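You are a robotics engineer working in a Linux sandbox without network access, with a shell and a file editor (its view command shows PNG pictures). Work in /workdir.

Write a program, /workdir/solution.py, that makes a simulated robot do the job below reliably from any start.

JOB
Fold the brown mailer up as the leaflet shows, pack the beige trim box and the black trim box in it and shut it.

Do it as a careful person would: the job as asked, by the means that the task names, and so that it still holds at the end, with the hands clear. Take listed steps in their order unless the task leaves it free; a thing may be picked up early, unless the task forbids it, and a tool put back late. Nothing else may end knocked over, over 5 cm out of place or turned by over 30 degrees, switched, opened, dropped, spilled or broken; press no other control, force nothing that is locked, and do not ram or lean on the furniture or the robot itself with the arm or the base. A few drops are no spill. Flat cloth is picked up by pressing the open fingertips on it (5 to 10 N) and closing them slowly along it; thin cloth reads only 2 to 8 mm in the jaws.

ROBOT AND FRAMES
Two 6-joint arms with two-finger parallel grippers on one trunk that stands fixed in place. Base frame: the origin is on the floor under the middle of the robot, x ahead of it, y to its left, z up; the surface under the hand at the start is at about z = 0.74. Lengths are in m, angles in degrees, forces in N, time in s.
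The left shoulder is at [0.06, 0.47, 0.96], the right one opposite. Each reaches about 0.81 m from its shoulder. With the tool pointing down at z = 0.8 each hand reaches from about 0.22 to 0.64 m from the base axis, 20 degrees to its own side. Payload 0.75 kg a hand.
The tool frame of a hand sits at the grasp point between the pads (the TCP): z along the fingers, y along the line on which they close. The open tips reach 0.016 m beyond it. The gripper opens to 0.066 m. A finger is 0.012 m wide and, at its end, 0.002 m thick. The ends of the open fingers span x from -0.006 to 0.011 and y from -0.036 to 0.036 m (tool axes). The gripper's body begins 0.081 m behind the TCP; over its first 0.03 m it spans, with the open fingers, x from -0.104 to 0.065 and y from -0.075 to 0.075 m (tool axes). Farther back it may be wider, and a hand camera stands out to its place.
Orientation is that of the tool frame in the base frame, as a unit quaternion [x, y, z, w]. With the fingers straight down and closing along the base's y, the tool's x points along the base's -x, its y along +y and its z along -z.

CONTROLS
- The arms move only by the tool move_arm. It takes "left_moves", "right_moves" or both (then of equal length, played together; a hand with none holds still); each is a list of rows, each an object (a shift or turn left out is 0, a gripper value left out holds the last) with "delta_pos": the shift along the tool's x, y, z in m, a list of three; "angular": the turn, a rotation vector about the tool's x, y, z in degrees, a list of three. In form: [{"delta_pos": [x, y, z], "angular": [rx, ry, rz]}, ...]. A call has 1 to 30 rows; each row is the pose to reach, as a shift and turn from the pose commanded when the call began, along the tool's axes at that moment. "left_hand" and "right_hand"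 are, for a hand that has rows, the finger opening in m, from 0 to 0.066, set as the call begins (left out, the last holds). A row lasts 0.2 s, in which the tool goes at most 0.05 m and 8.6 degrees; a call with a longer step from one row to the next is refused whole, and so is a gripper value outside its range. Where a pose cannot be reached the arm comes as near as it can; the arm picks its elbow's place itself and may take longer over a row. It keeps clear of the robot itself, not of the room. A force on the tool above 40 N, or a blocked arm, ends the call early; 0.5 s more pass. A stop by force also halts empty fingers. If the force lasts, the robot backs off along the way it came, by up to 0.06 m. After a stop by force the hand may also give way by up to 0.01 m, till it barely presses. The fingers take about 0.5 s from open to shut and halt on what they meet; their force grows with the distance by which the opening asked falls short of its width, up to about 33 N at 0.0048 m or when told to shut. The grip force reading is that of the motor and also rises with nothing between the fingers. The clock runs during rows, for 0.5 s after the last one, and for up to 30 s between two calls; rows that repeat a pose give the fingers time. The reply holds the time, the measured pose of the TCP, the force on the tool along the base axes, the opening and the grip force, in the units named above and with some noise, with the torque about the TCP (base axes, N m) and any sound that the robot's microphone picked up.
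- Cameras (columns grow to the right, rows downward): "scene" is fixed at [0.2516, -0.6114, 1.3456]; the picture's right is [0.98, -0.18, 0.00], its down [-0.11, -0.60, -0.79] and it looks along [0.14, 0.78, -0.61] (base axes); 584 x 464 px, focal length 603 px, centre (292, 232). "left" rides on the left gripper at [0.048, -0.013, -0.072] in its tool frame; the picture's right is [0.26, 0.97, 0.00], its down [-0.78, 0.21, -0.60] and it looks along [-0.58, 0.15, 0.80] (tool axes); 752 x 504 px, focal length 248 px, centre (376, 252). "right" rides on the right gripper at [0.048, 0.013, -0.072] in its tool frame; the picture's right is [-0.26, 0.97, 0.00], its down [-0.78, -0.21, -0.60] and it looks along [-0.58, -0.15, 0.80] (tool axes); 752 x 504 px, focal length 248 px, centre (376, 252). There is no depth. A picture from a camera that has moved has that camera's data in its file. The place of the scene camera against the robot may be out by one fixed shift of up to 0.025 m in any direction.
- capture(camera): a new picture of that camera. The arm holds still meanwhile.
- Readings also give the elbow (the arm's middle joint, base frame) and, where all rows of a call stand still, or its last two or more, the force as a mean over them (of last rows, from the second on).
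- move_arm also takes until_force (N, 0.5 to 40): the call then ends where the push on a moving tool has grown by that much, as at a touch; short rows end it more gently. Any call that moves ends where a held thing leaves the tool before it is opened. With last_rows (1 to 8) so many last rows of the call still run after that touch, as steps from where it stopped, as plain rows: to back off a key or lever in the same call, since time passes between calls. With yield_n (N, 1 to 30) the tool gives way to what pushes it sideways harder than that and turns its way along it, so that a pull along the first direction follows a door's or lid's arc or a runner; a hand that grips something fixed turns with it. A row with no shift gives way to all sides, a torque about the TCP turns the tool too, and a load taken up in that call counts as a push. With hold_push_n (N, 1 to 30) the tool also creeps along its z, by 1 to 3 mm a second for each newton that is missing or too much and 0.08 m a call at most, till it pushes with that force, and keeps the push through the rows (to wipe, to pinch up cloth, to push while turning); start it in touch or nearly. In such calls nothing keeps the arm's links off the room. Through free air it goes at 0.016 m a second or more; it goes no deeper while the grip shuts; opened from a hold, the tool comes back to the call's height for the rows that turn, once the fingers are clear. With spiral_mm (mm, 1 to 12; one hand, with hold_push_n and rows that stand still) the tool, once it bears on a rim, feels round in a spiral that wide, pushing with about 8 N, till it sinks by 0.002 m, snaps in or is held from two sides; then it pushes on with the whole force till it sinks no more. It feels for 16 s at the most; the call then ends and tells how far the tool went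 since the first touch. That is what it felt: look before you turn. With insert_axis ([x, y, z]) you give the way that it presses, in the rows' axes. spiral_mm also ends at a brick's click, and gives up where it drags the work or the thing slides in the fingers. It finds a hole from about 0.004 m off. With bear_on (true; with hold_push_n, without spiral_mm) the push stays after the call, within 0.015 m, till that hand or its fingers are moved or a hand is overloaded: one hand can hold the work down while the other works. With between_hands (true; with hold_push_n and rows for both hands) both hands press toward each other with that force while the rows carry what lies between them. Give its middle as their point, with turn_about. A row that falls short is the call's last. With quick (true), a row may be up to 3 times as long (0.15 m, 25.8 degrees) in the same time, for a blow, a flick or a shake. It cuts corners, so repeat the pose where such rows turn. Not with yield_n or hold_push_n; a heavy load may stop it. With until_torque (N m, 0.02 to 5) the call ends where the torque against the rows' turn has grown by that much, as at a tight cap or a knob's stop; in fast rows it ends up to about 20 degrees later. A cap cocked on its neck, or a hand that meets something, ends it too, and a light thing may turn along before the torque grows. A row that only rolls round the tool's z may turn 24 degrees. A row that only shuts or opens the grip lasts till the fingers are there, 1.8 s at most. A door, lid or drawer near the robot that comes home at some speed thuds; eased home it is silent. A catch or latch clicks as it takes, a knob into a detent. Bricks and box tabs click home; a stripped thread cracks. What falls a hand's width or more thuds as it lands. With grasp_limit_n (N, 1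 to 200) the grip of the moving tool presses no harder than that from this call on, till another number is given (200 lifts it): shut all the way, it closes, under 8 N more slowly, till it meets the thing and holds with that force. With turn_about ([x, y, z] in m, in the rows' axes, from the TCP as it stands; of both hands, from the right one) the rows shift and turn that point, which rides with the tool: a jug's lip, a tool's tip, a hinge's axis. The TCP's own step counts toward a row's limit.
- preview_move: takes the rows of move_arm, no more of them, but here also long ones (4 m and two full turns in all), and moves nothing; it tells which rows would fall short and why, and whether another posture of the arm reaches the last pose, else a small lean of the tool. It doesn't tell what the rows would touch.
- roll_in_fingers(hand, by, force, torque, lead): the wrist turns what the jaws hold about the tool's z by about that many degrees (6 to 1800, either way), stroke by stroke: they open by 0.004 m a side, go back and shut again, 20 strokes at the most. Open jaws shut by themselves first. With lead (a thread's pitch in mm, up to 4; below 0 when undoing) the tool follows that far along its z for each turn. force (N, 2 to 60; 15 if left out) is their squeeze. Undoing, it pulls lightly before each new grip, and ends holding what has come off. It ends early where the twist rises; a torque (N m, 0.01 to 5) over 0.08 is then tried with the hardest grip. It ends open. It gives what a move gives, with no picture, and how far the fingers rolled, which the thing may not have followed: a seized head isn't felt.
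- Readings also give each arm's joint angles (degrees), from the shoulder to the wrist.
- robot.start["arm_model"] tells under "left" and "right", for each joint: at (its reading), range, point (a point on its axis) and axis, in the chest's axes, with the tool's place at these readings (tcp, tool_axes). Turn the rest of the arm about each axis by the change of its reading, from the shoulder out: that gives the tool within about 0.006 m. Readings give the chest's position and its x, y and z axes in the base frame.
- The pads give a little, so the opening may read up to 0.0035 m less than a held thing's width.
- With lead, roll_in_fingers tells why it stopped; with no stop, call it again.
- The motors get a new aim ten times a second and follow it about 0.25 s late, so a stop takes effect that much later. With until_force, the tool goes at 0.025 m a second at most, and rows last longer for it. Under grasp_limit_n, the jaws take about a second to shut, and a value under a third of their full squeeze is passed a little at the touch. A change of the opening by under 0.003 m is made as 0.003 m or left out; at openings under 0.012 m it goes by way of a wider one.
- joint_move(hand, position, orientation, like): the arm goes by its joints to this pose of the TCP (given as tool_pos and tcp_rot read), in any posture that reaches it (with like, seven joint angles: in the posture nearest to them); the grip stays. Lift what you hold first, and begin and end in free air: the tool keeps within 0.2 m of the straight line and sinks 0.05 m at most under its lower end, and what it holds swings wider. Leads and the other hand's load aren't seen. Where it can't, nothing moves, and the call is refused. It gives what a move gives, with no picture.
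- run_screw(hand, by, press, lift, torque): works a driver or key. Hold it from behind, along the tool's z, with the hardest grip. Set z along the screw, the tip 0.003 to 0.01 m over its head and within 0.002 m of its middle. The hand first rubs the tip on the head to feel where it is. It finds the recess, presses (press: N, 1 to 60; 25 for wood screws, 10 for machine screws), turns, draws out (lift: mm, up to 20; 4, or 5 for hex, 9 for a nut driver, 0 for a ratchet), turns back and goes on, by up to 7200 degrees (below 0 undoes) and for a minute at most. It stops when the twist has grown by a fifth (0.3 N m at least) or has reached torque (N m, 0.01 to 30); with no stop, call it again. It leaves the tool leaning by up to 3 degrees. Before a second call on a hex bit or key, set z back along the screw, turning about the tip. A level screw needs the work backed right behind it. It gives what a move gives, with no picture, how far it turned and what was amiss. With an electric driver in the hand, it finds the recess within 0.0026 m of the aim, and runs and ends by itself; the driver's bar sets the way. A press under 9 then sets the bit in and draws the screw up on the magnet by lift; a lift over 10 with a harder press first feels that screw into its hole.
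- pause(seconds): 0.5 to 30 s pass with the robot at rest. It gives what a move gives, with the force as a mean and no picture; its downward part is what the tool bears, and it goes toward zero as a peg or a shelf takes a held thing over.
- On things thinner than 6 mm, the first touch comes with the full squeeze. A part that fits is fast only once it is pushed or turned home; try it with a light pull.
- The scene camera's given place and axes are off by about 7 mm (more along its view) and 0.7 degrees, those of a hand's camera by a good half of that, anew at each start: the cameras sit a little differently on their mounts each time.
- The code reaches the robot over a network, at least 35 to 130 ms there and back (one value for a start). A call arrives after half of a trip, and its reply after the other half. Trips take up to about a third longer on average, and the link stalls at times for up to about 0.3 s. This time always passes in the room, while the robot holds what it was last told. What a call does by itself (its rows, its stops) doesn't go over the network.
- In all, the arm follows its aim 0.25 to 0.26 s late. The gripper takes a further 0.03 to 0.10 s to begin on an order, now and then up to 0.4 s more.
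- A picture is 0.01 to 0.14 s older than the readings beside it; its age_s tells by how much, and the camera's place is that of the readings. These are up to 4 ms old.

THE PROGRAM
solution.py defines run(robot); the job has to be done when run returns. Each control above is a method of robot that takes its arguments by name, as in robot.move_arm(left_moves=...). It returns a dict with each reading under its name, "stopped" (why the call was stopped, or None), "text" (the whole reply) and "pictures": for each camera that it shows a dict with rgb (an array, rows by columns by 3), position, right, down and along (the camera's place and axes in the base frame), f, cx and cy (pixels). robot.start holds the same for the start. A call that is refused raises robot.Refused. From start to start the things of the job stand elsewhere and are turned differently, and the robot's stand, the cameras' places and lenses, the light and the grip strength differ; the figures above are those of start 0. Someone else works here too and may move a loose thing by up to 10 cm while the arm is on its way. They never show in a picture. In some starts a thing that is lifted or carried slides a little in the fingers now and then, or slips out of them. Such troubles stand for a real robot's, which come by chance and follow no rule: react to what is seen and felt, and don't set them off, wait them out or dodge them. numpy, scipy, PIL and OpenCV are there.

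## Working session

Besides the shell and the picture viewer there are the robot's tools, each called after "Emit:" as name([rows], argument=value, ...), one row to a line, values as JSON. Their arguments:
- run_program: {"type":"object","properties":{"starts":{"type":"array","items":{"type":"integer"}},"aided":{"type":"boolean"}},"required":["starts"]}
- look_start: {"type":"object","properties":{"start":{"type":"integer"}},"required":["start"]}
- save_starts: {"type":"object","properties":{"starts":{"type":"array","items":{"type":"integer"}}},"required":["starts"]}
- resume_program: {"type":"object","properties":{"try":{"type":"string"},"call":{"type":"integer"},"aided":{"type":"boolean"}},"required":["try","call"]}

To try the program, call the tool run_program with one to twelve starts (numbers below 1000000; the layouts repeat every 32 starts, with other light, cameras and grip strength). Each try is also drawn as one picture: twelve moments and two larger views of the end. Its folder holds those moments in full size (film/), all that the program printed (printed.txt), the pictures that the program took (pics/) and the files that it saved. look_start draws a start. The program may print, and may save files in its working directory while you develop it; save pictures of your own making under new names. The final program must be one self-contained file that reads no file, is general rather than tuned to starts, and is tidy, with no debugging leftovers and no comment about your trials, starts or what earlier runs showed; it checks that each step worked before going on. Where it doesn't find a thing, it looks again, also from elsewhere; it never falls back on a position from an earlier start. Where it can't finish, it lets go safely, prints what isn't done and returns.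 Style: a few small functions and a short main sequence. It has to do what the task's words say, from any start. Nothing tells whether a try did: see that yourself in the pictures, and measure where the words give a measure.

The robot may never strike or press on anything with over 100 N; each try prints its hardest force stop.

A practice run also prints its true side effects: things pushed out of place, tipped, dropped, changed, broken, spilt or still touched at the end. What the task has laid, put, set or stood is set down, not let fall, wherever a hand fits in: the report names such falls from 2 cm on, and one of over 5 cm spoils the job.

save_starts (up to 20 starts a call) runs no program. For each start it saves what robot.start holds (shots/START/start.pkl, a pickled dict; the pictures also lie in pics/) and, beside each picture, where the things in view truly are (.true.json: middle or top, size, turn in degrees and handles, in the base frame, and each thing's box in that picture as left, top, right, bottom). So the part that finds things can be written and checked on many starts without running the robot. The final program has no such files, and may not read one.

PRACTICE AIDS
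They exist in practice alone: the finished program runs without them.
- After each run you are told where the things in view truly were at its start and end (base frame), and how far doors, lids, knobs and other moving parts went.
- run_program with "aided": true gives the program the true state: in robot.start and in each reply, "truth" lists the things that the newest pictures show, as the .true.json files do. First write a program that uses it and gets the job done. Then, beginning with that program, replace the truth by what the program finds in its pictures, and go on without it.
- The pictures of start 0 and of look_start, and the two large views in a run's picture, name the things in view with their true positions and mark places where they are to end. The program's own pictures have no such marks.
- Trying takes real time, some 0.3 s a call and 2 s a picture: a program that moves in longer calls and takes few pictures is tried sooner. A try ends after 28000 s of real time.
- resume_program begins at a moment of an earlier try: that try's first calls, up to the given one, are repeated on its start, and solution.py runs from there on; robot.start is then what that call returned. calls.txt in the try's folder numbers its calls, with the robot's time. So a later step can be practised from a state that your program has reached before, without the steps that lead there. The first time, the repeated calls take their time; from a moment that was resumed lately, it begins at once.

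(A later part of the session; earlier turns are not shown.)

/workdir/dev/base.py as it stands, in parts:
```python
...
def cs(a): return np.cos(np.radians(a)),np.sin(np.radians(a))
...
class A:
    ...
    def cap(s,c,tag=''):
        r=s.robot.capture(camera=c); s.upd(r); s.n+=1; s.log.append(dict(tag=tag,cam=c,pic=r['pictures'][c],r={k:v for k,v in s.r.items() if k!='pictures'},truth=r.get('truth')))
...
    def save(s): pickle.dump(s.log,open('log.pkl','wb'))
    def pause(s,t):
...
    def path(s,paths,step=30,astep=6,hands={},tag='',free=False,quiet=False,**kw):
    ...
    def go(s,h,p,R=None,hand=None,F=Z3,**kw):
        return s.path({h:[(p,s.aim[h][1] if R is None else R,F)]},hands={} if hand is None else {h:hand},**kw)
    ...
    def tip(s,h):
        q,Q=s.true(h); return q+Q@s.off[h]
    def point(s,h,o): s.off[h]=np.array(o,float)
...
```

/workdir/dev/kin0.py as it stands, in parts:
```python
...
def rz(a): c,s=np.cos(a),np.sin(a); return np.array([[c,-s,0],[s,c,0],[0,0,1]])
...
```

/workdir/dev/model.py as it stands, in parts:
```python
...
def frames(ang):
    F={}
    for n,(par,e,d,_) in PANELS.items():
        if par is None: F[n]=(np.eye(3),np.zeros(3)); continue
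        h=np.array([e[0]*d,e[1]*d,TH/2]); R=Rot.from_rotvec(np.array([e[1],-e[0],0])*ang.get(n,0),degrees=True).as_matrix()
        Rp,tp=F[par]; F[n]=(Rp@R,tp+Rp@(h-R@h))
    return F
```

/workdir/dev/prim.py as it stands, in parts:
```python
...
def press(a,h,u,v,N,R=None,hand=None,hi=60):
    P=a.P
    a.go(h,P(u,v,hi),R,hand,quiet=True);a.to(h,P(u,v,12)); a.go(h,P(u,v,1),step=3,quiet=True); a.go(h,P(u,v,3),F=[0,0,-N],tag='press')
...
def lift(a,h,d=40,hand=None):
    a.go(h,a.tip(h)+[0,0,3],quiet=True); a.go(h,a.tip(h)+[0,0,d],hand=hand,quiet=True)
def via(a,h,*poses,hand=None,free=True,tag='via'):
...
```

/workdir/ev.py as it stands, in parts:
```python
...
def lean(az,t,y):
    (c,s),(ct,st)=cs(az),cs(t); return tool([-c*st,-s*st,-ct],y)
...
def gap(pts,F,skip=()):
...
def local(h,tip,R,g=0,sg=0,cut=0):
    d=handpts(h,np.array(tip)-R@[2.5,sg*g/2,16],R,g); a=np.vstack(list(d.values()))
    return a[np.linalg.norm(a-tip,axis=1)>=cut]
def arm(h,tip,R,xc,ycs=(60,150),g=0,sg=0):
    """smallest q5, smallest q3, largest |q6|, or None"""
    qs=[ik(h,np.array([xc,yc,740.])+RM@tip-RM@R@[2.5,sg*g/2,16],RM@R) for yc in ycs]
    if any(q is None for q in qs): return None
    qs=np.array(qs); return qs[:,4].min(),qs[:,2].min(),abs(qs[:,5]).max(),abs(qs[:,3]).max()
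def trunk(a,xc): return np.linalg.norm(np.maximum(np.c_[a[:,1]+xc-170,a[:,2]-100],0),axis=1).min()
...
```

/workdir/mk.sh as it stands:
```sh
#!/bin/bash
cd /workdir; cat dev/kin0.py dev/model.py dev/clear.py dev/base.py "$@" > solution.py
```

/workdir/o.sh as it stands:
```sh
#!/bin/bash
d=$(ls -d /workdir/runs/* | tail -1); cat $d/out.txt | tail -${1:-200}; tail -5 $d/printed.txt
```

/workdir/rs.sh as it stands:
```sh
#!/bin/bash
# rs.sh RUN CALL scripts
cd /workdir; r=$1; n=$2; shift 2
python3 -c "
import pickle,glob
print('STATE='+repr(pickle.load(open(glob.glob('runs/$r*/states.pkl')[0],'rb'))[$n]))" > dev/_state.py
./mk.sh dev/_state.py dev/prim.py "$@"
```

```bash
cd /workdir; cat dev/kin0.py dev/model.py dev/clear.py dev/base.py
```

```text
import numpy as np
from scipy.spatial.transform import Rotation as Rot
def rx(a): c,s=np.cos(a),np.sin(a); return np.array([[1,0,0],[0,c,-s],[0,s,c]])
def ry(a): c,s=np.cos(a),np.sin(a); return np.array([[c,0,s],[0,1,0],[-s,0,c]])
def rz(a): c,s=np.cos(a),np.sin(a); return np.array([[c,-s,0],[s,c,0],[0,0,1]])
def fk(h,q,full=False):
    s=-1 if h=='left' else 1; q=np.radians(q)
    sh=np.array([60,-470*s,960.]); R1=rz(s*q[0]); R2=R1@ry(q[1]); el=sh+R2@[59.55,0,300]
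    R3=R2@ry(q[2]); wr=el+R3@[0,0,300]; R4=R3@rz(s*q[3]); R5=R4@ry(q[4]); R6=R5@rz(s*q[5]); p=wr+R6@[0,0,199.7]
    if full: return p,R6,np.array([sh,sh,el,wr,wr,wr]),np.array([[0,0,s],R1[:,1],R1[:,1],s*R3[:,2],R4[:,1],s*R5[:,2]])
    return p,R6
def ik(h,p,R,flip=False):
    s=-1 if h=='left' else 1
    w=p-199.7*R[:,2]-np.array([60,-470*s,960.]); a=np.arctan2(w[1],w[0]); r=np.hypot(w[0],w[1]); d=np.hypot(r,w[2]); L=np.hypot(59.55,300)
    if d>L+300: return None
    o=np.arctan2(59.55,300); q2=np.arctan2(r,w[2])-np.arccos((L*L+d*d-9e4)/(2*L*d))-o; q3=np.pi-np.arccos((L*L+9e4-d*d)/(600*L))+o
    M=(rz(a)@ry(q2+q3)).T@R; q5=np.arccos(np.clip(M[2,2],-1,1)); q4=np.arctan2(M[1,2],M[0,2]); q6=np.arctan2(M[2,1],-M[2,0])
    if flip: q5=-q5; q4-=np.pi*np.sign(q4); q6-=np.pi*np.sign(q6)
    return np.degrees([s*a,q2,q3,s*q4,q5,s*q6])
def jq(r,h): return np.delete(r[h+'_joint angles'],2)
TH=2.6
def mirror(half): return half+[(-u,v) for u,v in half[::-1]]
PANELS={'base':(None,None,0,mirror([(88.2,54.1),(88.2,-54.1)])),
 'front':('base',(0,-1),54.1,mirror([(85,-54.1),(85,-116.5),(9.5,-116.5),(8.2,-111.7),(4.7,-108.3)])),
 'back':('base',(0,1),54.1,mirror([(85,117.1),(85,54.1)])),
 'lid':('back',(0,1),117.1,mirror([(77,221.7),(77,117.1)])),
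 'tuck':('lid',(0,1),221.7,mirror([(50,279),(58.5,277.3),(66,272.4),(70.8,265.3),(72.5,257),(72.5,221.7)]))}
for n,s in (('L',-1),('R',1)):
    def side(pts,t=1): return [(s*u,t*v) for u,v in pts][::s*t]
    ear=[(85,115),(108,114),(133.5,99.5),(133.5,61),(130,57),(85,57)]
    PANELS['wing'+n]=('lid',(s,0),77,side([(77,215),(130,196),(130,165),(122.5,152.5),(112,140.5),(101,130),(89,122.5),(77,119)]))
    PANELS['fear'+n]=('front',(s,0),85,side(ear,-1)); PANELS['bear'+n]=('back',(s,0),85,side(ear))
    PANELS['outer'+n]=('base',(s,0),88.2,side([(88.2,55),(151.3,55),(151.3,-55),(88.2,-55)]))
    PANELS['top'+n]=('outer'+n,(s,0),151.3,side([(151.3,51.5),(158,51.5),(158,-51.5),(151.3,-51.5)]))
    h=[(158,51.5),(217.5,48),(217.5,39),(221,37),(221,20),(217.5,18)]
    PANELS['inner'+n]=('top'+n,(s,0),158,side(h+[(u,-v) for u,v in h[::-1]]))
def frames(ang):
    F={}
    for n,(par,e,d,_) in PANELS.items():
        if par is None: F[n]=(np.eye(3),np.zeros(3)); continue
        h=np.array([e[0]*d,e[1]*d,TH/2]); R=Rot.from_rotvec(np.array([e[1],-e[0],0])*ang.get(n,0),degrees=True).as_matrix()
        Rp,tp=F[par]; F[n]=(Rp@R,tp+Rp@(h-R@h))
    return F
from scipy.spatial import cKDTree
import cv2
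def _prism(secs,step=4):
    out=[]
    for (z0,*a),(z1,*b) in zip(secs,secs[1:]):
        for t in np.linspace(0,1,int(abs(z1-z0)/step)+2):
            x0,x1,y0,y1=np.array(a)*(1-t)+np.array(b)*t; xs=np.linspace(x0,x1,int(abs(x1-x0)/step)+2); ys=np.linspace(y0,y1,int(abs(y1-y0)/step)+2)
            X,Y=np.meshgrid(xs,ys); m=np.ones(X.shape,bool)
            if 0<t<1: m[1:-1,1:-1]=0
            out.append(np.c_[X[m],Y[m],X[m]*0+z0+(z1-z0)*t])
    return np.vstack(out)
FING=_prism([(16,-3.5,8.5,0,2),(-40,-21,25,5,24),(-60,-26,28,6,27),(-81,-18,20,6,26)],3)
PARTS={'rail':_prism([(-81,-28,28,-76,76),(-105,-28,28,-76,76)]),'body':_prism([(-105,-38,22,-25,25),(-165,-38,25,-32,32),(-225,-25,25,-35,35)]),
 'd405':_prism([(-98,-104,-80,-25,25),(-122,-112,-40,-25,25),(-142,-85,-40,-25,25)])}
CAM=_prism([(-72,50,62,-10,10),(-84,25,67,-12,12),(-95,25,58,-12,12)])
def handpts(h,p,R,g,q=None):
    d={k:v for k,v in PARTS.items()}; d['cam']=CAM+[0,-13 if h=='left' else 13,0]
    d['f+']=FING+[0,g/2,0]; d['f-']=d['f+']*[1,-1,1]
    d={k:v@R.T+p for k,v in d.items()}
    if q is not None:
        J=fk(h,q,True)[2]; a,b=J[2],J[3]; t=np.linspace(0,1,40)[:,None]; ax=(b-a)/300; n1=np.cross(ax,[0,0,1]); n1/=np.linalg.norm(n1); n2=np.cross(ax,n1)
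        d['arm']=np.vstack([a+(b-a)*t+28*(np.cos(f)*n1+np.sin(f)*n2) for f in np.arange(0,6.28,.4)])
    return d
_PP={}
for n,(_,_,_,poly) in PANELS.items():
    poly=np.array(poly,'f4'); g=np.mgrid[poly[:,0].min():poly[:,0].max():3,poly[:,1].min():poly[:,1].max():3].reshape(2,-1).T
    g=[q for q in g if cv2.pointPolygonTest(poly,tuple(map(float,q)),False)>0]
    for a,b in zip(poly,np.roll(poly,-1,0)): g+=list(np.linspace(a,b,int(np.linalg.norm(b-a)/2)+2))
    _PP[n]=np.c_[np.array(g),np.full(len(g),TH/2)]
def clearance(hands,c,Rm,ang,lim=12):
    F=frames(ang); names=[];pts=[]
    for n,(R,t) in F.items(): pts.append((_PP[n]@R.T+t)@Rm.T+c); names+=[n]*len(_PP[n])
    T=cKDTree(np.vstack(pts)); out={}
    for h,d in hands.items():
        for k,v in d.items():
            dd,i=T.query(v,distance_upper_bound=lim+1.3)
            for j in np.where(np.isfinite(dd))[0]:
                key=f'{h[0]}.{k}/{names[i[j]]}'; out[key]=min(out.get(key,99),dd[j]-1.3)
            if k[0]!='f' and v[:,2].min()-740<lim: out[f'{h[0]}.{k}/table']=v[:,2].min()-740
            t=np.linalg.norm(np.maximum(v[:,[0,2]]-[170,840],0),axis=1).min()
            if t<25: out[f'{h[0]}.{k}/trunk']=t
    if len(hands)==2:
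        for k,v in hands['left'].items():
            T=cKDTree(v)
            for m,w in hands['right'].items():
                t=T.query(w,distance_upper_bound=30)[0].min()
                if t<30: out[f'l.{k}/r.{m}']=t
    return out
import numpy as np, pickle, cv2
np.set_printoptions(suppress=True,precision=2,linewidth=200)
H=('left','right')
_f=open('out.txt','w')
def log(*a): print(*a,file=_f,flush=True)
def fmt(v,n=0): return '('+' '.join(f'{x:.{n}f}' for x in v)+')'
def pose(r,h): return np.array(r[h+'_tool_pos'])*1000, Rot.from_quat(r[h+'_tcp_rot']).as_matrix()
def tool(z,y):
    z=np.array(z,float);z/=np.linalg.norm(z);y=np.array(y,float);y=y-z*(y@z);y/=np.linalg.norm(y)
    return np.c_[np.cross(y,z),y,z]
def cs(a): return np.cos(np.radians(a)),np.sin(np.radians(a))
def rv(R): return Rot.from_matrix(R).as_rotvec(degrees=True)
def vr(v): return Rot.from_rotvec(v,degrees=True).as_matrix()
TIP=np.array([2.5,0,16])
BAND=np.array([.08,.52,.38,.15,.2,.3]); KP=np.array([80,230,235,50,70,28.])
OFF={'left':np.array([1.87,0.27,0.16,-3.36,-1.91,1.22]),'right':np.array([-2.45,0.58,-1.35,4.23,3.96,-1.21])}
SHORT={'front wall':'front','back wall':'back','lid':'lid','tuck flap':'tuck'}
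for n,s_ in (('left','L'),('right','R')):
    for k,v in {'front ear':'fear','back ear':'bear','outer wall':'outer','wall top':'top','inner wall':'inner','lid wing':'wing'}.items(): SHORT[n+' '+k]=v+s_
Z3=np.zeros(3)
def bend(h,q,pt,F):
    _,_,o,ax=fk(h,q,True); return np.degrees(np.cross(ax,pt-o)@F/1000/KP)
class A:
    def __init__(s,robot):
        s.robot=robot; s.r=robot.start; s.log=[]
        s.cmd={h:pose(s.r,h) for h in H}; s.off={h:TIP for h in H}
        s.aim={h:s.true(h) for h in H}; s.dir={h:np.zeros(6) for h in H}; s.q={h:jq(s.r,h) for h in H}; s.F={h:Z3 for h in H}; s.b={h:np.zeros(6) for h in H}
        s.T={}; s.A={}; s.shown={}; s.upd(s.r); s.bias={h:np.zeros(6) for h in H}; s.n=0; s.states={}
        if 'STATE' in globals(): s.__dict__.update(pickle.loads(STATE))
    def keep(s):
        s.states[s.n]=pickle.dumps({k:getattr(s,k) for k in 'cmd off aim dir q F b T A bias n'.split()}); pickle.dump(s.states,open('states.pkl','wb'))
    def true(s,h): return fk(h,jq(s.r,h)+OFF[h])
    def upd(s,r):
        for t in r.get('truth',[]):
            s.T[t['name']]=t
            if 'now' in t: s.A[SHORT[t['name'][13:]]]=t['now']
    def ang(s,full=False):
        m=s.T['brown mailer']; now=dict(s.A,M='%d,%d,%d/%d'%(*np.round(np.array(m['centre'])*1000),m['yaw'])+(' t%d'%m['tilt'] if m['tilt'] else ''))
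        o=[f'{k}={v if k=="M" else round(v)}' for k,v in now.items() if (v!=s.shown.get(k) if k=='M' else abs(v-(0 if full else s.shown.get(k,0)))>0.9)]
        s.shown.update({k:v for k,v in now.items() if any(x.startswith(k+'=') for x in o)}); return ' '.join(o)
    def near(s,lim=4):
        c=clearance({h:handpts(h,*s.true(h),s.r[h+'_opening']*1000,jq(s.r,h)+OFF[h]) for h in H},s.c(),s.Rm(),s.A,lim)
        return ' '.join(f'{k}:{v:.0f}' for k,v in c.items() if not(k[2]=='f' and s.F['left' if k[0]=='l' else 'right'][2]<-9))
    def cap(s,c,tag=''):
        r=s.robot.capture(camera=c); s.upd(r); s.n+=1; s.log.append(dict(tag=tag,cam=c,pic=r['pictures'][c],r={k:v for k,v in s.r.items() if k!='pictures'},truth=r.get('truth')))
        log(f'#{s.n} cap',c,tag,s.ang()); s.keep(); return r['pictures'][c]
    def save(s): pickle.dump(s.log,open('log.pkl','wb'))
    def pause(s,t):
        s.r=s.robot.pause(seconds=t); s.n+=1; s.upd(s.r); log(f'#{s.n} pause',t,s.ang()); s.keep()
    def path(s,paths,step=30,astep=6,hands={},tag='',free=False,quiet=False,**kw):
        if free:
            paths={h:v+v[-1:] for h,v in paths.items()}
            for h in paths: s.q[h]=jq(s.r,h)
        n=len(next(iter(paths.values()))); rows={h:[] for h in paths}
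        prev={h:(s.ctip(h),s.aim[h][1],s.F[h]) for h in paths}
        for i in range(n):
            tg={h:(np.array(paths[h][i][0],float),paths[h][i][1],np.array(paths[h][i][2],float) if len(paths[h][i])>2 else Z3) for h in paths}
            k=int(max(max(1,np.ceil(np.linalg.norm(tg[h][0]-prev[h][0])/step-1e-6),np.ceil(np.linalg.norm(rv(prev[h][1].T@tg[h][1]))/astep-1e-6),np.ceil(np.linalg.norm(tg[h][2]-prev[h][2])/3.5-1e-6)) for h in paths))
            for h in paths:
                v=rv(prev[h][1].T@tg[h][1])
                for j in range(1,k+1):
                    R=prev[h][1]@vr(v*j/k); pt=prev[h][0]+(tg[h][0]-prev[h][0])*j/k; p=pt-R@s.off[h]; F=prev[h][2]+(tg[h][2]-prev[h][2])*j/k
                    qs=[ik(h,p,R,f) for f in (0,1)]
                    if qs[0] is None: log('UNREACH',h,p); s.save(); raise SystemExit
                    q=min(qs,key=lambda q:abs(q-OFF[h]-s.q[h]).sum())-OFF[h]; b=bend(h,q+OFF[h],pt,F)
                    s.dir[h]=np.clip(s.dir[h]+(q-s.q[h]+(b-s.b[h]))/0.15,-1,1); s.q[h]=q; s.b[h]=b
                    rows[h].append((fk(h,q-s.bias[h]+BAND*s.dir[h]+b),(p,R),F))
            prev=tg
        N=len(next(iter(rows.values())))
        for i in range(0,N,30):
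            a={}
            for h in paths:
                p0,R0=s.cmd[h]
                a[h+'_moves']=[dict(delta_pos=list(R0.T@(p-p0)/1000),angular=list(rv(R0.T@R))) for (p,R),_,_ in rows[h][i:i+30]]
                if h in hands: a[h+'_hand']=hands[h]/1000
            s.r=s.robot.move_arm(**a,**kw); s.upd(s.r); s.n+=1
            extra=[l for l in s.r['text'].split('\n') if not any(l.startswith(p) for p in ('t:','left_','right_','chest','left joints','right joints','stops so'))]
            for h in paths:
                s.cmd[h],s.aim[h],s.F[h]=rows[h][i:i+30][-1]
                if not quiet or extra: log(f'#{s.n}',tag,h[0],fmt(s.loc(s.tip(h))),'e'+fmt(s.Rm().T@(s.tip(h)-s.ctip(h))),'F'+fmt(s.Rm().T@s.r[h+'_wrist_force']),'W%.1f'%s.waist(h),*(['g%.1f'%(s.r[h+'_opening']*1000)] if h in hands or 1<s.r[h+'_opening']*1000<65.5 else []),*(['q'+fmt(s.q[h][3:])] if abs(s.q[h][4])<15 or abs(s.q[h][5])>155 else []),*extra,s.ang(),'|',s.near(2) if h==list(paths)[-1] else '')
                if 'short' in s.r['text']: log(s.q[h]); s.save(); raise SystemExit
                if s.r['stopped']: s.cmd[h]=pose(s.r,h); s.aim[h]=s.true(h); s.q[h]=jq(s.r,h); s.F[h]=Z3
            s.keep()
            if s.r['stopped']: break
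        if free and not s.r['stopped']:
            for h in paths: s.bias[h]+=0.7*np.clip(jq(s.r,h)-s.q[h],-1,1)
        s.keep(); return s.r
    def go(s,h,p,R=None,hand=None,F=Z3,**kw):
        return s.path({h:[(p,s.aim[h][1] if R is None else R,F)]},hands={} if hand is None else {h:hand},**kw)
    def to(s,h,p,R=None,hand=None,tol=1.5,**kw):
        s.go(h,p,R,hand,free=True,quiet=True,**kw)
        for i in range(2):
            if np.linalg.norm(s.tip(h)-p)<tol: break
            s.go(h,p,free=True,quiet=True)
    def waist(s,h):
        q=ik(h,*s.cmd[h])[0]; p=s.tip(h)-[60,470 if h=='left' else -470,0]
        return 80*np.radians(q-jq(s.r,h)[0])/np.hypot(*p[:2])*1000
    def tip(s,h):
        q,Q=s.true(h); return q+Q@s.off[h]
    def point(s,h,o): s.off[h]=np.array(o,float)
    def ctip(s,h):
        q,Q=s.aim[h]; return q+Q@s.off[h]
    def Rm(s): return rz(np.radians(s.T['brown mailer']['yaw']))
    def c(s): return np.r_[np.array(s.T['brown mailer']['centre'][:2])*1000,740]
    def loc(s,p): return np.round(s.Rm().T@(p-s.c()),1)
    def P(s,u,v,w): return s.c()+s.Rm()@[u,v,w]
    def D(s,u,v,w): return s.Rm()@[u,v,w]
```

```bash
cd /workdir; cat dev/prim.py dev/e12.py dev/e13.py dev/e10.py ev.py t10.py mont.py
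```

```text
def pinch_up(a,h,edge,e,sg,press=15,grip=7,top=35,lean=0,gap=5,astep=8,dwell=0):
    """edge (u,v), outward direction e; sg: sign of the tool's y at the outer finger"""
    P,D=a.P,a.D; e3=D(*e,0); ax=np.cross(e3,[0,0,1]); c,s=cs(lean)
    R0=tool(-s*ax-[0,0,c],sg*e3); R0=vr(-ax*2.3)@R0
    a.point(h,[2.5,-sg*17,16]); at=P(*edge,0)+e3*(gap-50)
    a.to(h,at+[0,0,30],R0,66); a.to(h,at+[0,0,10]); a.go(h,at,step=3,quiet=True)
    a.go(h,at+[0,0,2],F=[0,0,-press],quiet=True)
    a.path({h:[(a.ctip(h),R0,[0,0,-press])]*3},hands={h:0},grasp_limit_n=grip,tag=f'shut {press} {grip} {top} {gap} {astep}')
    g=a.r[h+'_opening']*1000; a.point(h,[2.5,-sg*g/2,16]); b=a.ctip(h)
    a.go(h,b,vr(ax*top)@R0,F=[0,0,-press],tag=f'up',astep=astep,quick=astep>8)
    if dwell: a.pause(dwell)
    a.go(h,b+[0,0,2],hand=a.r[h+'_opening']*1000+4,quiet=True); a.go(h,b+[0,0,40],R0,quiet=True)
def press(a,h,u,v,N,R=None,hand=None,hi=60):
    P=a.P
    a.go(h,P(u,v,hi),R,hand,quiet=True);a.to(h,P(u,v,12)); a.go(h,P(u,v,1),step=3,quiet=True); a.go(h,P(u,v,3),F=[0,0,-N],tag='press')
def lean(a,az,t,y):
    """wrist lies towards azimuth az (mailer frame, from +u), t degrees off vertical; y hint in the mailer frame"""
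    (c,s),(ct,st)=cs(az),cs(t); return tool(-a.D(c*st,s*st,ct),a.D(*y))
def lift(a,h,d=40,hand=None):
    a.go(h,a.tip(h)+[0,0,3],quiet=True); a.go(h,a.tip(h)+[0,0,d],hand=hand,quiet=True)
def via(a,h,*poses,hand=None,free=True,tag='via'):
    q=ik(h,*a.aim[h]); out=[]
    for p,R in poses:
        q2=ik(h,p-R@a.off[h],R)
        if q2 is None: log('UNREACH',p); raise SystemExit
        for t in np.linspace(0,1,int(abs(q2-q).max()/4)+2)[1:]:
            x,X=fk(h,q+(q2-q)*t); out.append((x+X@a.off[h],X))
        q=q2
    a.path({h:out},hands={} if hand is None else {h:hand},free=free,tag=tag,step=45,astep=8)
def drag(a,x,y,yaw,N=5):
    P,D=a.P,a.D; at={'left':(-130,0),'right':(150,0)}; R={'left':lean(a,200,15,(0,1,0)),'right':lean(a,-20,22,(0,-1,0))}
    for h in H: a.point(h,[2.5,0,16]); via(a,h,(P(*at[h],50),R[h]),hand=0)
    a.path({h:[(P(*at[h],12),R[h])] for h in H},free=True,quiet=True); a.path({h:[(P(*at[h],2),R[h])] for h in H},step=3,quiet=True)
    a.path({h:[(P(*at[h],2),R[h],[0,0,-N])] for h in H},tag='press')
    c0=a.c(); y0=a.T['brown mailer']['yaw']; p0={h:a.ctip(h) for h in H}; d=np.array([x,y,740])-c0
    def to(h,t): return c0+d*t+vr([0,0,(yaw-y0)*t])@(p0[h]-c0)
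    a.path({h:[(to(h,t),R[h],(to(h,t)-to(h,t-.1))/np.linalg.norm(to(h,t)-to(h,t-.1))*N*.5+[0,0,-N]) for t in np.linspace(.25,1,4)] for h in H},tag='drag',step=40)
    a.path({h:[(a.tip(h)+[0,0,40],R[h])] for h in H},tag='up')
def run(robot):
    a=A(robot); P,D=a.P,a.D
    drag(a,333,112,-89)
    via(a,'left',(P(-100,80,70),lean(a,180,0,(-1,0,0))))
    pinch_up(a,'left',(-133.5,82),(-1,0),1,16,8,38,astep=8); log('set',a.A['bearL'])
    a.point('left',[2.5,33,16]); via(a,'left',(P(-170,96,40),lean(a,180,60,(-1,0,0))),hand=66)
    via(a,'right',(P(10,-10,50),lean(a,-30,27,(0,-1,0)))); press(a,'right',10,-10,25,hi=30)
    a.to('left',P(-142,96,10))
    back1(a)
def back1(a):
    P,D=a.P,a.D
    def at(th,u,r,az=0,t=60,N=0,push=0): c,s=cs(th); c2,s2=cs(min(th,100)); return P(u,54.1+r*c+1.5*s,r*s+1.3-1.3*c),lean(a,180-az,t,(0,s2,-c2)),D(push,-s*N,c*N)
    a.go('left',P(-110,96,5),step=8,tag='in')
    for u,w,f in ((-95,3,0),(-87,3,2),(-80,4,4),(-74,7,4)): a.go('left',P(u,96,w),F=D(f,0,0),step=4,tag=f'in {u}')
    for th,u in ((20,-74),(30,-74),(45,-74),(60,-75),(75,-76),(90,-76),(102,-76)):
        a.path({'left':[at(th,u,40,12*np.sin(np.radians(th))**3,N=3,push=2*(th<50))]},tag=str(th))
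    a.pause(1)
    a.path({'left':[at(t,-76,40,11) for t in (80,60,48)]},tag='back')
    if a.A['back']<30: return
    lift(a,'right'); via(a,'right',(P(165,0,40),lean(a,-10,10,(0,-1,0))),hand=66); press(a,'right',165,0,22,hi=30)
    for th in (75,90,105,120,132): a.path({'left':[at(th,-73,49,10,N=2)]},tag=str(th))
    a.pause(1)
    a.path({'left':[at(t,-73,49,11) for t in (110,90,75,62)]},tag='back')
    a.path({'left':[at(62,-160,75,11)]},tag='out')
    a.cap('scene'); a.save()
def run(robot):
    a=A(robot); P,D=a.P,a.D
    RL=tool(D(0.45,-0.2,-1),D(-1,0,0)); RR=tool(D(0,0,-1),D(0,-1,0))
    a.path({'left':[(P(-10,15,100),RL)]},hands={'left':0.0},free=True)
    press(a,'left',-10,15,8)
    a.go('left',a.ctip('left')+[58,0,0],step=10,F=[4,0,-8])
    a.go('left',a.tip('left')+[0,0,30]); a.go('left',P(-200,0,100))
    a.go('right',P(60,-70,80),RR)
    for pr,grip,top,gap,astep in ((26,18,30,5,20),(28,20,32,5,20)):
        pinch_up(a,'right',(40,-116.5),(0,-1),1,pr,grip,top,0,gap,astep,1); log('set',a.A['front'])
        if a.A['front']>5: break
    if a.A['front']<3: a.save(); return
    press(a,'left',-50,15,22)
    RR=tool(D(-0.25,0.15,-1),D(0,-1,-0.15)); a.point('right',[2.5,33,16])
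    def at(th,r,N=0,u=35): c,s=cs(th); return P(u,-54.1-r*c,r*s),RR,D(0,c*N,-s*N)
    a.path({'right':[at(25,85)]}); a.to('right',at(8,70)[0]); a.go('right',at(0,68)[0],step=3); a.path({'right':[at(0,60,3)]},step=4)
    for k in range(15,121,15): a.path({'right':[at(k,50,3*(k<50))]},tag=str(k))
    for k in (105,90,75,60): a.path({'right':[at(k,50)]},tag=str(k))
    a.save()
exec(''.join(open(f'/workdir/dev/{n}.py').read() for n in ('kin0','model','clear')))
def cs(a): return np.cos(np.radians(a)),np.sin(np.radians(a))
def tool(z,y):
    z=np.array(z,float);z/=np.linalg.norm(z);y=np.array(y,float);y=y-z*(y@z);y/=np.linalg.norm(y)
    return np.c_[np.cross(y,z),y,z]
def lean(az,t,y):
    (c,s),(ct,st)=cs(az),cs(t); return tool([-c*st,-s*st,-ct],y)
RM=rz(-np.pi/2)
def ev(tag,ang,*hs,xc=360,ycs=(60,150),lim=10):
    """hs: (hand, tip, R, opening, finger sign)"""
    s=f'{tag:12}'; far={}
    for yc in ycs:
        c=np.array([xc,yc,740.]); pts={}
        for h,tip,R,g,sg in hs:
            Rw=RM@R; p=c+RM@tip-Rw@[2.5,sg*g/2,16]; q=ik(h,p,Rw)
            if q is None: s+=f' {h[0]}:UNREACH'
            else: s+=f' {h[0]}:q3={q[2]:.0f},{q[3]:.0f},{q[4]:.0f},{q[5]:.0f}'
            pts[h]=handpts(h,p,Rw,g,q)
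            if h=='right' and yc>=100:
                a=np.vstack(list(pts[h].values())); d=np.hypot(np.maximum(380-a[:,0],0),np.maximum(a[:,1]-(yc-395),0)).min()
                if d<50: far['up']=d
        for k,v in clearance(pts,c,RM,ang,lim).items(): far[k]=min(v,far.get(k,99))
        s+=' |'
    print(s,' '.join(f'{k}:{v:.0f}' for k,v in far.items()))
def pt(ang,name,u,v,w=0):
    R,t=frames(ang)[name]; return R@[u,v,w]+t
# fast clearance: 2-D distance fields per panel
from scipy.ndimage import distance_transform_edt
SDF={}
for n,(_,_,_,poly) in PANELS.items():
    m=np.zeros((700,700),'u1'); cv2.fillPoly(m,[np.round(np.array(poly)+350).astype('i4')],1); SDF[n]=distance_transform_edt(1-m).astype('f4')
def gap(pts,F,skip=()):
    best=(99,'')
    for n,(R,t) in F.items():
        if n in skip: continue
        q=(pts-t)@R; m=abs(q[:,2]-1.3)<30
        if not m.any(): continue
        q=q[m]; i=np.clip(np.round(q[:,:2]+350).astype(int),0,699); d=np.hypot(SDF[n][i[:,1],i[:,0]],np.maximum(abs(q[:,2]-1.3)-1.3,0)).min()
        if d<best[0]: best=(d,n)
    return best
def local(h,tip,R,g=0,sg=0,cut=0):
    d=handpts(h,np.array(tip)-R@[2.5,sg*g/2,16],R,g); a=np.vstack(list(d.values()))
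    return a[np.linalg.norm(a-tip,axis=1)>=cut]
def arm(h,tip,R,xc,ycs=(60,150),g=0,sg=0):
    """smallest q5, smallest q3, largest |q6|, or None"""
    qs=[ik(h,np.array([xc,yc,740.])+RM@tip-RM@R@[2.5,sg*g/2,16],RM@R) for yc in ycs]
    if any(q is None for q in qs): return None
    qs=np.array(qs); return qs[:,4].min(),qs[:,2].min(),abs(qs[:,5]).max(),abs(qs[:,3]).max()
def trunk(a,xc): return np.linalg.norm(np.maximum(np.c_[a[:,1]+xc-170,a[:,2]-100],0),axis=1).min()
def orient(az,t,roll):
    """roll 0: y horizontal, D405 on top"""
    c,s=cs(az); R=lean(az,t,(s,-c,0)); return R@rz(np.radians(roll))
from ev import *
hold=('right',(160,0,2),lean(0,15,(0,-1,0)),66,0)
for roll,az,t in ((0,180,30),(0,170,35),(90,180,30)):
 for th,r,d in ((48,215,40),(50,215,30),(70,205,22),(90,195,14),(110,185,4),(130,160,3),(145,140,3),(158,125,3)):
    ang={'back':th,'bearL':18}
    ev(f'{roll} {th}',ang,('left',pt(ang,'back',-10,54+r,-d),orient(az,t,roll),0,0),hold,xc=345)
import sys,glob
from PIL import Image, ImageDraw
# mont.py run cols scale names...
run=sorted(glob.glob(f'/workdir/runs/{sys.argv[1]}*'))[-1] if sys.argv[1]!='-' else sorted(glob.glob('/workdir/runs/*'))[-1]
cols=int(sys.argv[2]);sc=float(sys.argv[3]);fs=[]
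for n in sys.argv[4:]:
    fs+=sorted(glob.glob(f'{run}/pics/{n}*.png')) or sorted(glob.glob(f'{run}/{n}*.png'))+sorted(glob.glob(f'{run}/{n}*.jpg'))
ims=[]
for f in fs:
    im=Image.open(f)
    if f.endswith('left.png') or f.endswith('right.png'): im=im.rotate(180)
    im=im.point(lambda v:int(255*(v/255)**0.7)).resize((int(im.width*sc),int(im.height*sc)),Image.LANCZOS)
    ImageDraw.Draw(im).text((4,4),f.split('/')[-1],fill=(255,255,0)); ims.append(im)
W=max(i.width for i in ims);Hh=max(i.height for i in ims)
o=Image.new('RGB',(W*cols,Hh*((len(ims)+cols-1)//cols)))
for i,im in enumerate(ims): o.paste(im,((i%cols)*W,(i//cols)*Hh))
o.save('/workdir/pics/m.png')
```

View /workdir/start0/pics/000_scene.png

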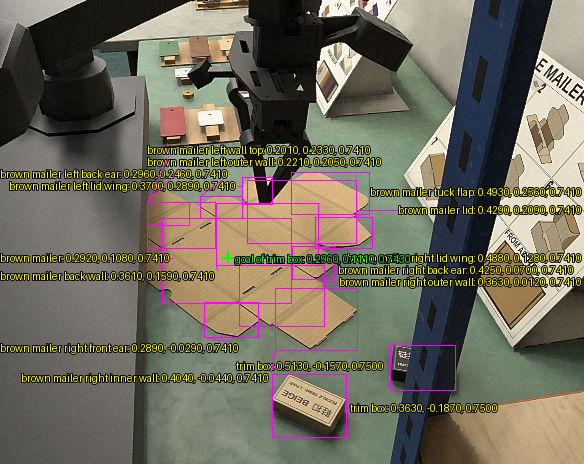

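```bash
cd /workdir; ls pics runs/034_start18 runs/034_start18/film; cat runs/034_start18/out.txt | cut -c1-200; cat runs/034_start18/calls.txt | tail -30 | cut -c1-120
```

```text
pics:
avg.png
f004_0.png
f004_1.png
f004_10.png
f004_11.png
f004_12.png
f004_13.png
f004_14.png
f004_15.png
f004_16.png
f004_17.png
f004_2.png
f004_3.png
f004_4.png
f004_5.png
f004_6.png
f004_7.png
f004_8.png
f004_9.png
f005_0.png
f005_1.png
f005_2.png
f005_3.png
f005_4.png
f005_5.png
f005_6.png
lay0.png
lay1.png
m.png
m2.png
r5.png
r6.png
r9.png

runs/034_start18:
calls.txt
film
film.png
log.pkl
out.txt
pics
printed.txt
solution.py
states.pkl

runs/034_start18/film:
00_0s.png
01_13s.png
02_18s.png
03_31s.png
04_41s.png
05_52s.png
06_58s.png
07_70s.png
08_76s.png
09_90s.png
10_96s.png
11_102s.png
#1 via l (-122 1 54) e(1 -2 -1) F(5 7 -3) W-0.7 g0.0 M=350,3,741/-99 | 
#2 via l (-129 -2 49) e(1 -2 -1) F(5 7 -5) W-0.4 g0.0  | 
#3 via r (153 4 50) e(3 3 -0) F(-1 1 2) W1.8 g0.0 q(11 14 -44)  | 
#6 press l (-129 0 4) e(1 0 1) F(-3 -4 13) W-0.3  | 
#6 press r (150 1 2) e(0 1 0) F(1 1 11) W1.6 q(23 6 -56)  | l.f+/outerL:0 l.f-/outerL:0 r.f+/outerR:-1 r.f+/topR:-0 r.f-/outerR:-0 r.f-/topR:-0
#7 drag l (-143 -20 4) e(4 1 2) F(4 5 2) W-2.2 M=344,94,741/-93 | 
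#7 drag r (136 3 3) e(4 4 1) F(9 -2 11) W3.9  | l.f+/outerL:-0 l.f-/outerL:-0 r.f+/outerR:-1 r.f-/outerR:-1
#8 up l (-143 -19 45) e(0 -0 1) F(-1 1 -5) W0.7 M=343,94,742/-93 | 
#8 up r (137 -1 38) e(1 -5 -4) F(-6 2 -5) W-0.5  | 
#9 via l (-102 81 70) e(-2 1 0) F(-6 -8 1) W1.1  | 
#10 via l (-102 81 71) e(-2 1 1) F(-5 -7 2) W1.1  | 
#18 shut 16 8 38 5 8 l (-86 84 1) e(1 0 -1) F(1 1 16) W-0.7 g60.8 M=343,95,742/-92 | 
#19 up l (-75 86 0) e(-2 2 -2) F(-3 -2 17) W0.3 g50.7 bearL=43 | 
set 18.4
#22 via l (-168 92 38) e(2 -4 -2) F(0 1 2) W-1.1 g65.5 bearL=18 M=344,94,742/-92 | 
#23 via r (13 -13 42) e(3 -3 -8) F(9 -4 3) W0.6  | 
#27 press r (9 -11 2) e(-1 -1 -1) F(1 1 26) W0.2 M=344,94,741/-92 | 
#30 in l (-112 97 4) e(-2 1 -1) F(-1 -7 5) W0.0  | l.f+/bearL:1
#31 in -95 l (-98 96 2) e(-3 0 -0) F(-3 -6 3) W0.2 bearL=22 | l.f+/bearL:1
#32 in -87 l (-89 96 2) e(-2 0 -0) F(-5 -6 3) W1.2 bearL=30 | l.f+/bearL:0
#33 in -80 l (-85 97 2) e(-5 1 -2) F(-8 -4 2) W3.8 back=4 | l.f+/back:0 l.f+/bearL:1
#34 in -74 l (-82 97 3) e(-9 1 -4) F(-8 -2 -5) W5.2 back=6 | l.f+/back:-0 l.f+/bearL:-0
#35 20 l (-82 96 9) e(-8 4 -4) F(-2 10 -13) W4.3 back=16 | l.f+/back:1 l.f+/bearL:0
#36 30 l (-82 94 15) e(-8 4 -5) F(-2 10 -11) W4.6 back=24 | l.f+/back:-0 l.f+/bearL:0
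#37 45 l (-82 88 24) e(-8 5 -4) F(-2 10 -11) W4.6 back=40 bearL=26 | l.f+/back:1 l.f+/bearL:0
#38 60 l (-82 81 32) e(-7 5 -3) F(-1 9 -7) W3.1 back=54 bearL=21 | l.f+/back:0 l.f+/bearL:1
#39 75 l (-82 69 38) e(-6 3 -2) F(-0 9 -6) W3.0 back=72 bearL=20 | l.f+/back:1 l.f+/bearL:2
#40 90 l (-80 58 40) e(-5 2 -1) F(2 9 -6) W2.5 back=88 | l.f+/back:1 l.f+/bearL:1
#41 102 l (-82 52 40) e(-4 4 -0) F(0 9 -4) W2.7 back=96 M=344,93,741/-92 | l.f+/back:0 l.f+/bearL:1 r.rail/lid:0
#42 pause 1 
#43 back l (-79 85 32) e(-3 3 1) F(-1 -6 3) W0.2 back=50 wingL=1 | l.f+/wingL:-1
#46 via r (166 -2 37) e(1 -2 -3) F(-8 5 -4) W0.2 g66.0 back=49 M=343,93,742/-92 | l.f+/bearL:1 l.f+/back:2 l.f+/wingL:-1
#51 press r (162 2 3) e(-2 1 -0) F(-8 6 22) W0.5 g65.4 back=47 M=342,91,742/-92 | l.f+/back:1 l.f+/bearL:2 l.f+/wingL:-0
#52 75 l (-76 72 47) e(-3 2 -1) F(-1 8 -6) W1.8 back=70 outerR=1 M=341,91,747/-92 t3 | l.f+/back:-1 l.f+/bearL:-0 l.f+/wingL:-0
#53 90 l (-75 62 50) e(-4 3 -1) F(-0 8 -6) W2.0 back=82 fearR=1 M=339,92,747/-91 t3 | l.f+/back:-0 l.f+/bearL:1 l.f+/wingL:1
#54 105 l (-75 62 48) e(-5 3 -1) F(-1 8 -6) W2.9 q(87 61 -157) back=83 M=327,93,745/-88 t2 | l.f+/back:-0 l.f+/wingL:1
#55 120 l (-69 59 43) e(-3 4 -1) F(0 7 -6) W2.2 q(96 59 -164) back=87 M=310,94,743/-82 t1 | l.f+/back:-0
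#56 132 l (-65 56 38) e(-1 4 -0) F(0 6 -3) W1.7 q(111 58 -174) back=90 outerR=0 M=288,94,742/-75 | l.f+/back:0
#57 pause 1 
#58 back l (-65 62 44) e(2 -29 -0) F(1 5 -7) W-10.3 left hand out of reach, approached as far as the arm can: row 2 (row 2: joint 6 at its end (1 is at the shoulder); short by 0.009 m and 4.0 degrees)
[  22.3    27.44  137.38  112.71   55.92 -135.6 ]
29 62.6 s move_arm
30 64.2 s move_arm
31 65.7 s move_arm
32 66.7 s move_arm
33 67.8 s move_arm
34 68.8 s move_arm
35 70.3 s move_arm
36 71.3 s move_arm
37 72.6 s move_arm
38 73.9 s move_arm
39 75.1 s move_arm
40 76.5 s move_arm
41 77.5 s move_arm
42 79.2 s pause
43 81.4 s move_arm
44 83.8 s move_arm
45 84.8 s move_arm
46 86.8 s move_arm
47 87.7 s move_arm
48 88.7 s move_arm
49 89.8 s move_arm
50 91.2 s move_arm
51 93.2 s move_arm
52 94.7 s move_arm
53 96.0 s move_arm
54 97.1 s move_arm
55 97.9 s move_arm
56 99.2 s move_arm
57 100.8 s pause
58 101.9 s move_arm
```

```bash
cd /workdir; cat > dev/e14.py <<'E'
def orient(a,az,t,roll):
    c,s=cs(az); return lean(a,az,t,(s,-c,0))@rz(np.radians(roll))
def back2(a):
    P,D=a.P,a.D
    lift(a,'right'); via(a,'right',(P(180,-10,40),lean(a,-10,12,(0,-1,0))),hand=66); press(a,'right',180,-10,20,hi=30)
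    a.go('left',a.tip('left')+D(-70,0,5),tag='out'); a.point('left',[2.5,0,16]); R=orient(a,180,30,0)
    def at(th,r,d,u=-10): c,s=cs(th); return P(u,54.1+r*c+d*s,r*s-d*c),R
    via(a,'left',(P(-170,120,170),R),at(50,250,40,-60),hand=0)
    for k in ((49,240,25),(49,212,25),(60,212,22),(75,205,22),(90,195,14),(110,185,4),(130,165,3),(145,145,3),(158,130,3)):
        a.path({'left':[at(*k)]},tag=str(k))
    a.pause(1)
    for k in ((145,145,3),(120,175,3),(90,200,3),(75,200,10)): a.path({'left':[at(*k)]},tag=str(k))
    a.pause(3)
def run(robot):
    a=A(robot); back2(a); a.cap('scene'); a.save()
E
./rs.sh 034 43 dev/e14.py
```

```text
(no output)
```

Emit:
resume_program(try="034_start18", call=43, aided=true)

```text
start 18: the program ran to its end; ended at 121 s after 26 calls; force stops 0; side effects: ml box right inner is still touched; ml box right dust is still touched; picture: runs/035_start18/film.png
truly, at the start (base frame, m): brown mailer middle [0.35, 0.003, 0.741], turned -99.0 degrees; trim box middle [0.355, -0.294, 0.75], turned -82.0 degrees; brown mailer inside top [0.354, 0.003, 0.743], turned -99.0 degrees; trim box middle [0.471, -0.305, 0.75], turned 148.0 degrees; brown mailer front wall middle [0.265, 0.017, 0.741], turned to 0.0 degrees (shut 90.0, open 0.0); brown mailer back wall middle [0.434, -0.01, 0.741], turned to -0.0 degrees (shut 90.0, open 0.0); brown mailer left outer wall middle [0.368, 0.122, 0.741], turned to -0.0 degrees (shut 90.0, open 0.0); brown mailer right outer wall middle [0.331, -0.115, 0.741], turned to -0.0 degrees (shut 90.0, open 0.0); brown mailer left front ear middle [0.283, 0.124, 0.741], turned to -0.0 degrees (shut 90.0, open 0.0); brown mailer left back ear middle [0.449, 0.098, 0.741],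 turned to 0.0 degrees (shut 90.0, open 0.0); brown mailer right front ear middle [0.25, -0.091, 0.741], turned to -0.0 degrees (shut 90.0, open 0.0); brown mailer right back ear middle [0.416, -0.117, 0.741], turned to 0.0 degrees (shut 90.0, open 0.0); brown mailer left wall top middle [0.373, 0.156, 0.741], turned to 0.0 degrees (shut 90.0, open 0.0); brown mailer right wall top middle [0.326, -0.15, 0.741], turned to 0.0 degrees (shut 90.0, open 0.0); brown mailer lid middle [0.517, -0.023, 0.741], turned to -0.0 degrees (shut 90.0, open 0.0); brown mailer left inner wall middle [0.379, 0.19, 0.741], turned to 0.0 degrees (shut 90.0, open 0.0)
truly, at the end (base frame, m): brown mailer middle [0.336, 0.094, 0.742], turned -90.0 degrees; trim box middle [0.355, -0.294, 0.75], turned -82.0 degrees; brown mailer inside top [0.34, 0.094, 0.743], turned -90.0 degrees; trim box middle [0.471, -0.305, 0.75], turned 148.0 degrees; brown mailer right inner wall middle [0.335, -0.095, 0.741], turned to 0.4 degrees (shut 90.0, open 0.0); brown mailer right wall top middle [0.335, -0.061, 0.741], turned to -0.4 degrees (shut 90.0, open 0.0); brown mailer right outer wall middle [0.335, -0.026, 0.742], turned to -0.0 degrees (shut 90.0, open 0.0); brown mailer right back ear middle [0.392, -0.015, 0.771], turned to 0.0 degrees (shut 90.0, open 0.0); brown mailer right front ear middle [0.251, -0.015, 0.742], turned to 1.3 degrees (shut 90.0, open 0.0); brown mailer right lid wing middle [0.365, -0.004, 0.848], turned to -26.4 degrees (shut 90.0, open 0.0); brown mailer lid middle [0.359, 0.094, 0.841], turned to 52.3 degrees (shut 90.0, open 0.0); brown mailer tuck flap middle [0.301, 0.094, 0.896], turned to 1.4 degrees (shut 90.0, open 0.0); brown mailer left lid wing middle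 [0.359, 0.194, 0.84], turned to 1.3 degrees (shut 90.0, open 0.0); brown mailer back wall middle [0.393, 0.093, 0.773], turned to 83.6 degrees (shut 90.0, open 0.0); brown mailer front wall middle [0.25, 0.094, 0.742], turned to 0.1 degrees (shut 90.0, open 0.0); brown mailer left back ear middle [0.386, 0.201, 0.772], turned to 18.5 degrees (shut 90.0, open 0.0)
truly, parts that move: brown mailer front wall turns from 90 (shut) to 0 (open) degrees: 0 at the start, 0 to 0.1 on the way, 0.1 at the end; brown mailer back wall turns from 90 (shut) to 0 (open) degrees: -0 at the start, -0 to 109.1 on the way, 83.6 at the end; brown mailer left outer wall turns from 90 (shut) to 0 (open) degrees: -0 at the start, -0 to -0 on the way, 0 at the end; brown mailer right outer wall turns from 90 (shut) to 0 (open) degrees: -0 at the start, -0 to 1.3 on the way, -0 at the end; brown mailer left front ear turns from 90 (shut) to 0 (open) degrees: -0 at the start, -0 to -0 on the way, 0 at the end; brown mailer left back ear turns from 90 (shut) to 0 (open) degrees: 0 at the start, 0 to 42.6 on the way, 18.5 at the end; brown mailer right front ear turns from 90 (shut) to 0 (open) degrees: -0 at the start, -0 to 1.3 on the way, 1.3 at the end; brown mailer right back ear turns from 90 (shut) to 0 (open) degrees: 0 at the start, 0 to 0 on the way, 0 at the end
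```

```bash
cd /workdir; ./o.sh | cut -c1-220
```

```text
#46 via r (180 -11 39) e(0 -1 -1) F(-7 4 -5) W-0.2 g66.0 back=49 bearL=20 wingL=1 M=343,93,742/-92 | l.f+/bearL:1 l.f+/back:2 l.f+/wingL:-1
#51 press r (181 -10 3) e(1 -0 -0) F(1 0 21) W1.0 g65.4  | l.f+/back:2 l.f+/bearL:2 l.f+/wingL:-1
#52 out l (-148 85 33) e(1 -1 -3) F(1 7 -6) W-1.9 back=45 | 
#53 via l (-67 252 166) e(-7 5 0) F(-5 -17 -2) W1.1 g0.0 M=342,93,742/-92 | 
#54 (49, 240, 25) l (-9 230 165) e(1 -1 0) F(-8 -15 -0) W0.1  | 
#55 (49, 212, 25) l (-13 226 146) e(-7 10 2) F(5 17 2) W2.4 M=338,93,742/-91 | l.f-/tuck:-1
#56 (60, 212, 22) l (-12 190 175) e(-6 9 2) F(5 15 3) W2.5 back=55 lid=1 M=336,94,742/-90 | l.f-/tuck:-0
#57 (75, 205, 22) l (-13 135 202) e(-3 7 10) F(5 11 4) W2.4 back=69 lid=4 | l.f-/tuck:-1
#58 (90, 195, 14) l (-10 70 198) e(-1 2 3) F(4 8 -0) W1.2 back=85 lid=8 tuck=3 | l.f-/tuck:0
#59 (110, 185, 4) l (-12 1 179) e(-2 7 4) F(6 9 -1) W2.5 back=100 lid=11 tuck=8 wingR=-9 | l.f-/tuck:0 r.d405/wingR:0
#60 (130, 165, 3) l (-10 -41 136) e(-0 8 8) F(1 3 6) W3.1 back=104 lid=37 tuck=3 wingR=-69 M=336,94,743/-90 t1 | l.f+/tuck:2 l.f-/tuck:1 r.d405/wingR:1
#61 (145, 145, 3) l (-8 -60 91) e(2 3 6) F(1 1 6) W1.1 back=107 outerR=1 fearR=1 lid=59 tuck=2 wingR=-33 | l.f-/lid:2
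#62 (158, 130, 3) l (-7 -62 57) e(3 3 6) F(1 1 5) W0.8 back=109 lid=77 M=336,94,744/-90 t1 | l.f+/lid:2
#63 pause 1 
#64 (145, 145, 3) l (-7 -62 89) e(3 1 4) F(0 -1 -5) W-0.7 back=105 lid=63 M=336,94,743/-90 t1 | l.f+/lid:2 l.f-/lid:2 l.f-/tuck:1
#65 (120, 175, 3) l (-10 -31 154) e(0 -1 1) F(1 -0 -5) W-0.5 back=85 outerR=0 bearL=18 lid=52 wingR=-28 M=336,94,742/-90 | l.f+/tuck:1 l.f-/tuck:0 r.d405/wingR:-0
#66 (90, 200, 3) l (-11 56 202) e(-1 -1 2) F(-4 -7 -1) W-0.1 wingR=-27 | r.d405/wingR:-1
#67 (75, 200, 10) l (-12 114 191) e(-2 -2 1) F(-4 -7 -1) W0.1 back=84 | r.d405/wingR:-1
#68 pause 3 
#69 cap scene  
```

```bash
cd /workdir; cat > t10.py <<'E'
from ev import *
for u,az,t,y,g in ((190,0,12,(0,1,0),66),(190,-10,15,(1,0,0),0),(190,-10,15,(-1,0,0),0),(190,0,15,(1,1,0),30),(190,0,15,(-1,1,0),30),(200,0,25,(0,-1,0),66)):
    R=lean(az,t,y); a=local('right',(u,0,2),R,g)
    print(u,az,t,y,min(gap(a,frames({'back':th}),('base','outerR','topR','innerR','fearR')) for th in range(50,165,5)),'umax',a[:,0].max().round(),'trunk',trunk(a,345).round(),np.round(arm('right',np.array([u,0,2]),R,345)))
E
python3 t10.py
```

```text
190 0 12 (0, 1, 0) (np.float64(18.0), 'wingR') umax 331.0 trunk 99.0 [ 33.  87. 136.  15.]
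190 -10 15 (1, 0, 0) (np.float64(11.0), 'wingR') umax 294.0 trunk 60.0 [ 27.  91. 150.  18.]
190 -10 15 (-1, 0, 0) (np.float64(11.0), 'wingR') umax 294.0 trunk 106.0 [28. 90. 45. 18.]
190 0 15 (1, 1, 0) (np.float64(16.344613867059323), 'wingR') umax 322.0 trunk 80.0 [ 30.  90. 176.  21.]
190 0 15 (-1, 1, 0) (np.float64(16.060849407781234), 'wingR') umax 322.0 trunk 103.0 [31. 89. 88. 21.]
200 0 25 (0, -1, 0) (np.float64(24.211337218910316), 'wingR') umax 322.0 trunk 99.0 [25. 99. 93. 49.]
```

```bash
cd /workdir; sed -i "s|via(a,'right',(P(180,-10,40),lean(a,-10,12,(0,-1,0))),hand=66); press(a,'right',180,-10,20,hi=30)|via(a,'right',(P(198,-5,40),lean(a,-10,17,(-1,0,0))),hand=0); press(a,'right',198,-5,20,hi=30)|; s|(49,240,25),(49,212,25),(60,212,22)|(46,245,35),(46,212,35),(60,212,28)|; s|at(50,250,40,-60)|at(46,255,35,-60)|" dev/e14.py; ./rs.sh 034 43 dev/e14.py
```

```text
(no output)
```

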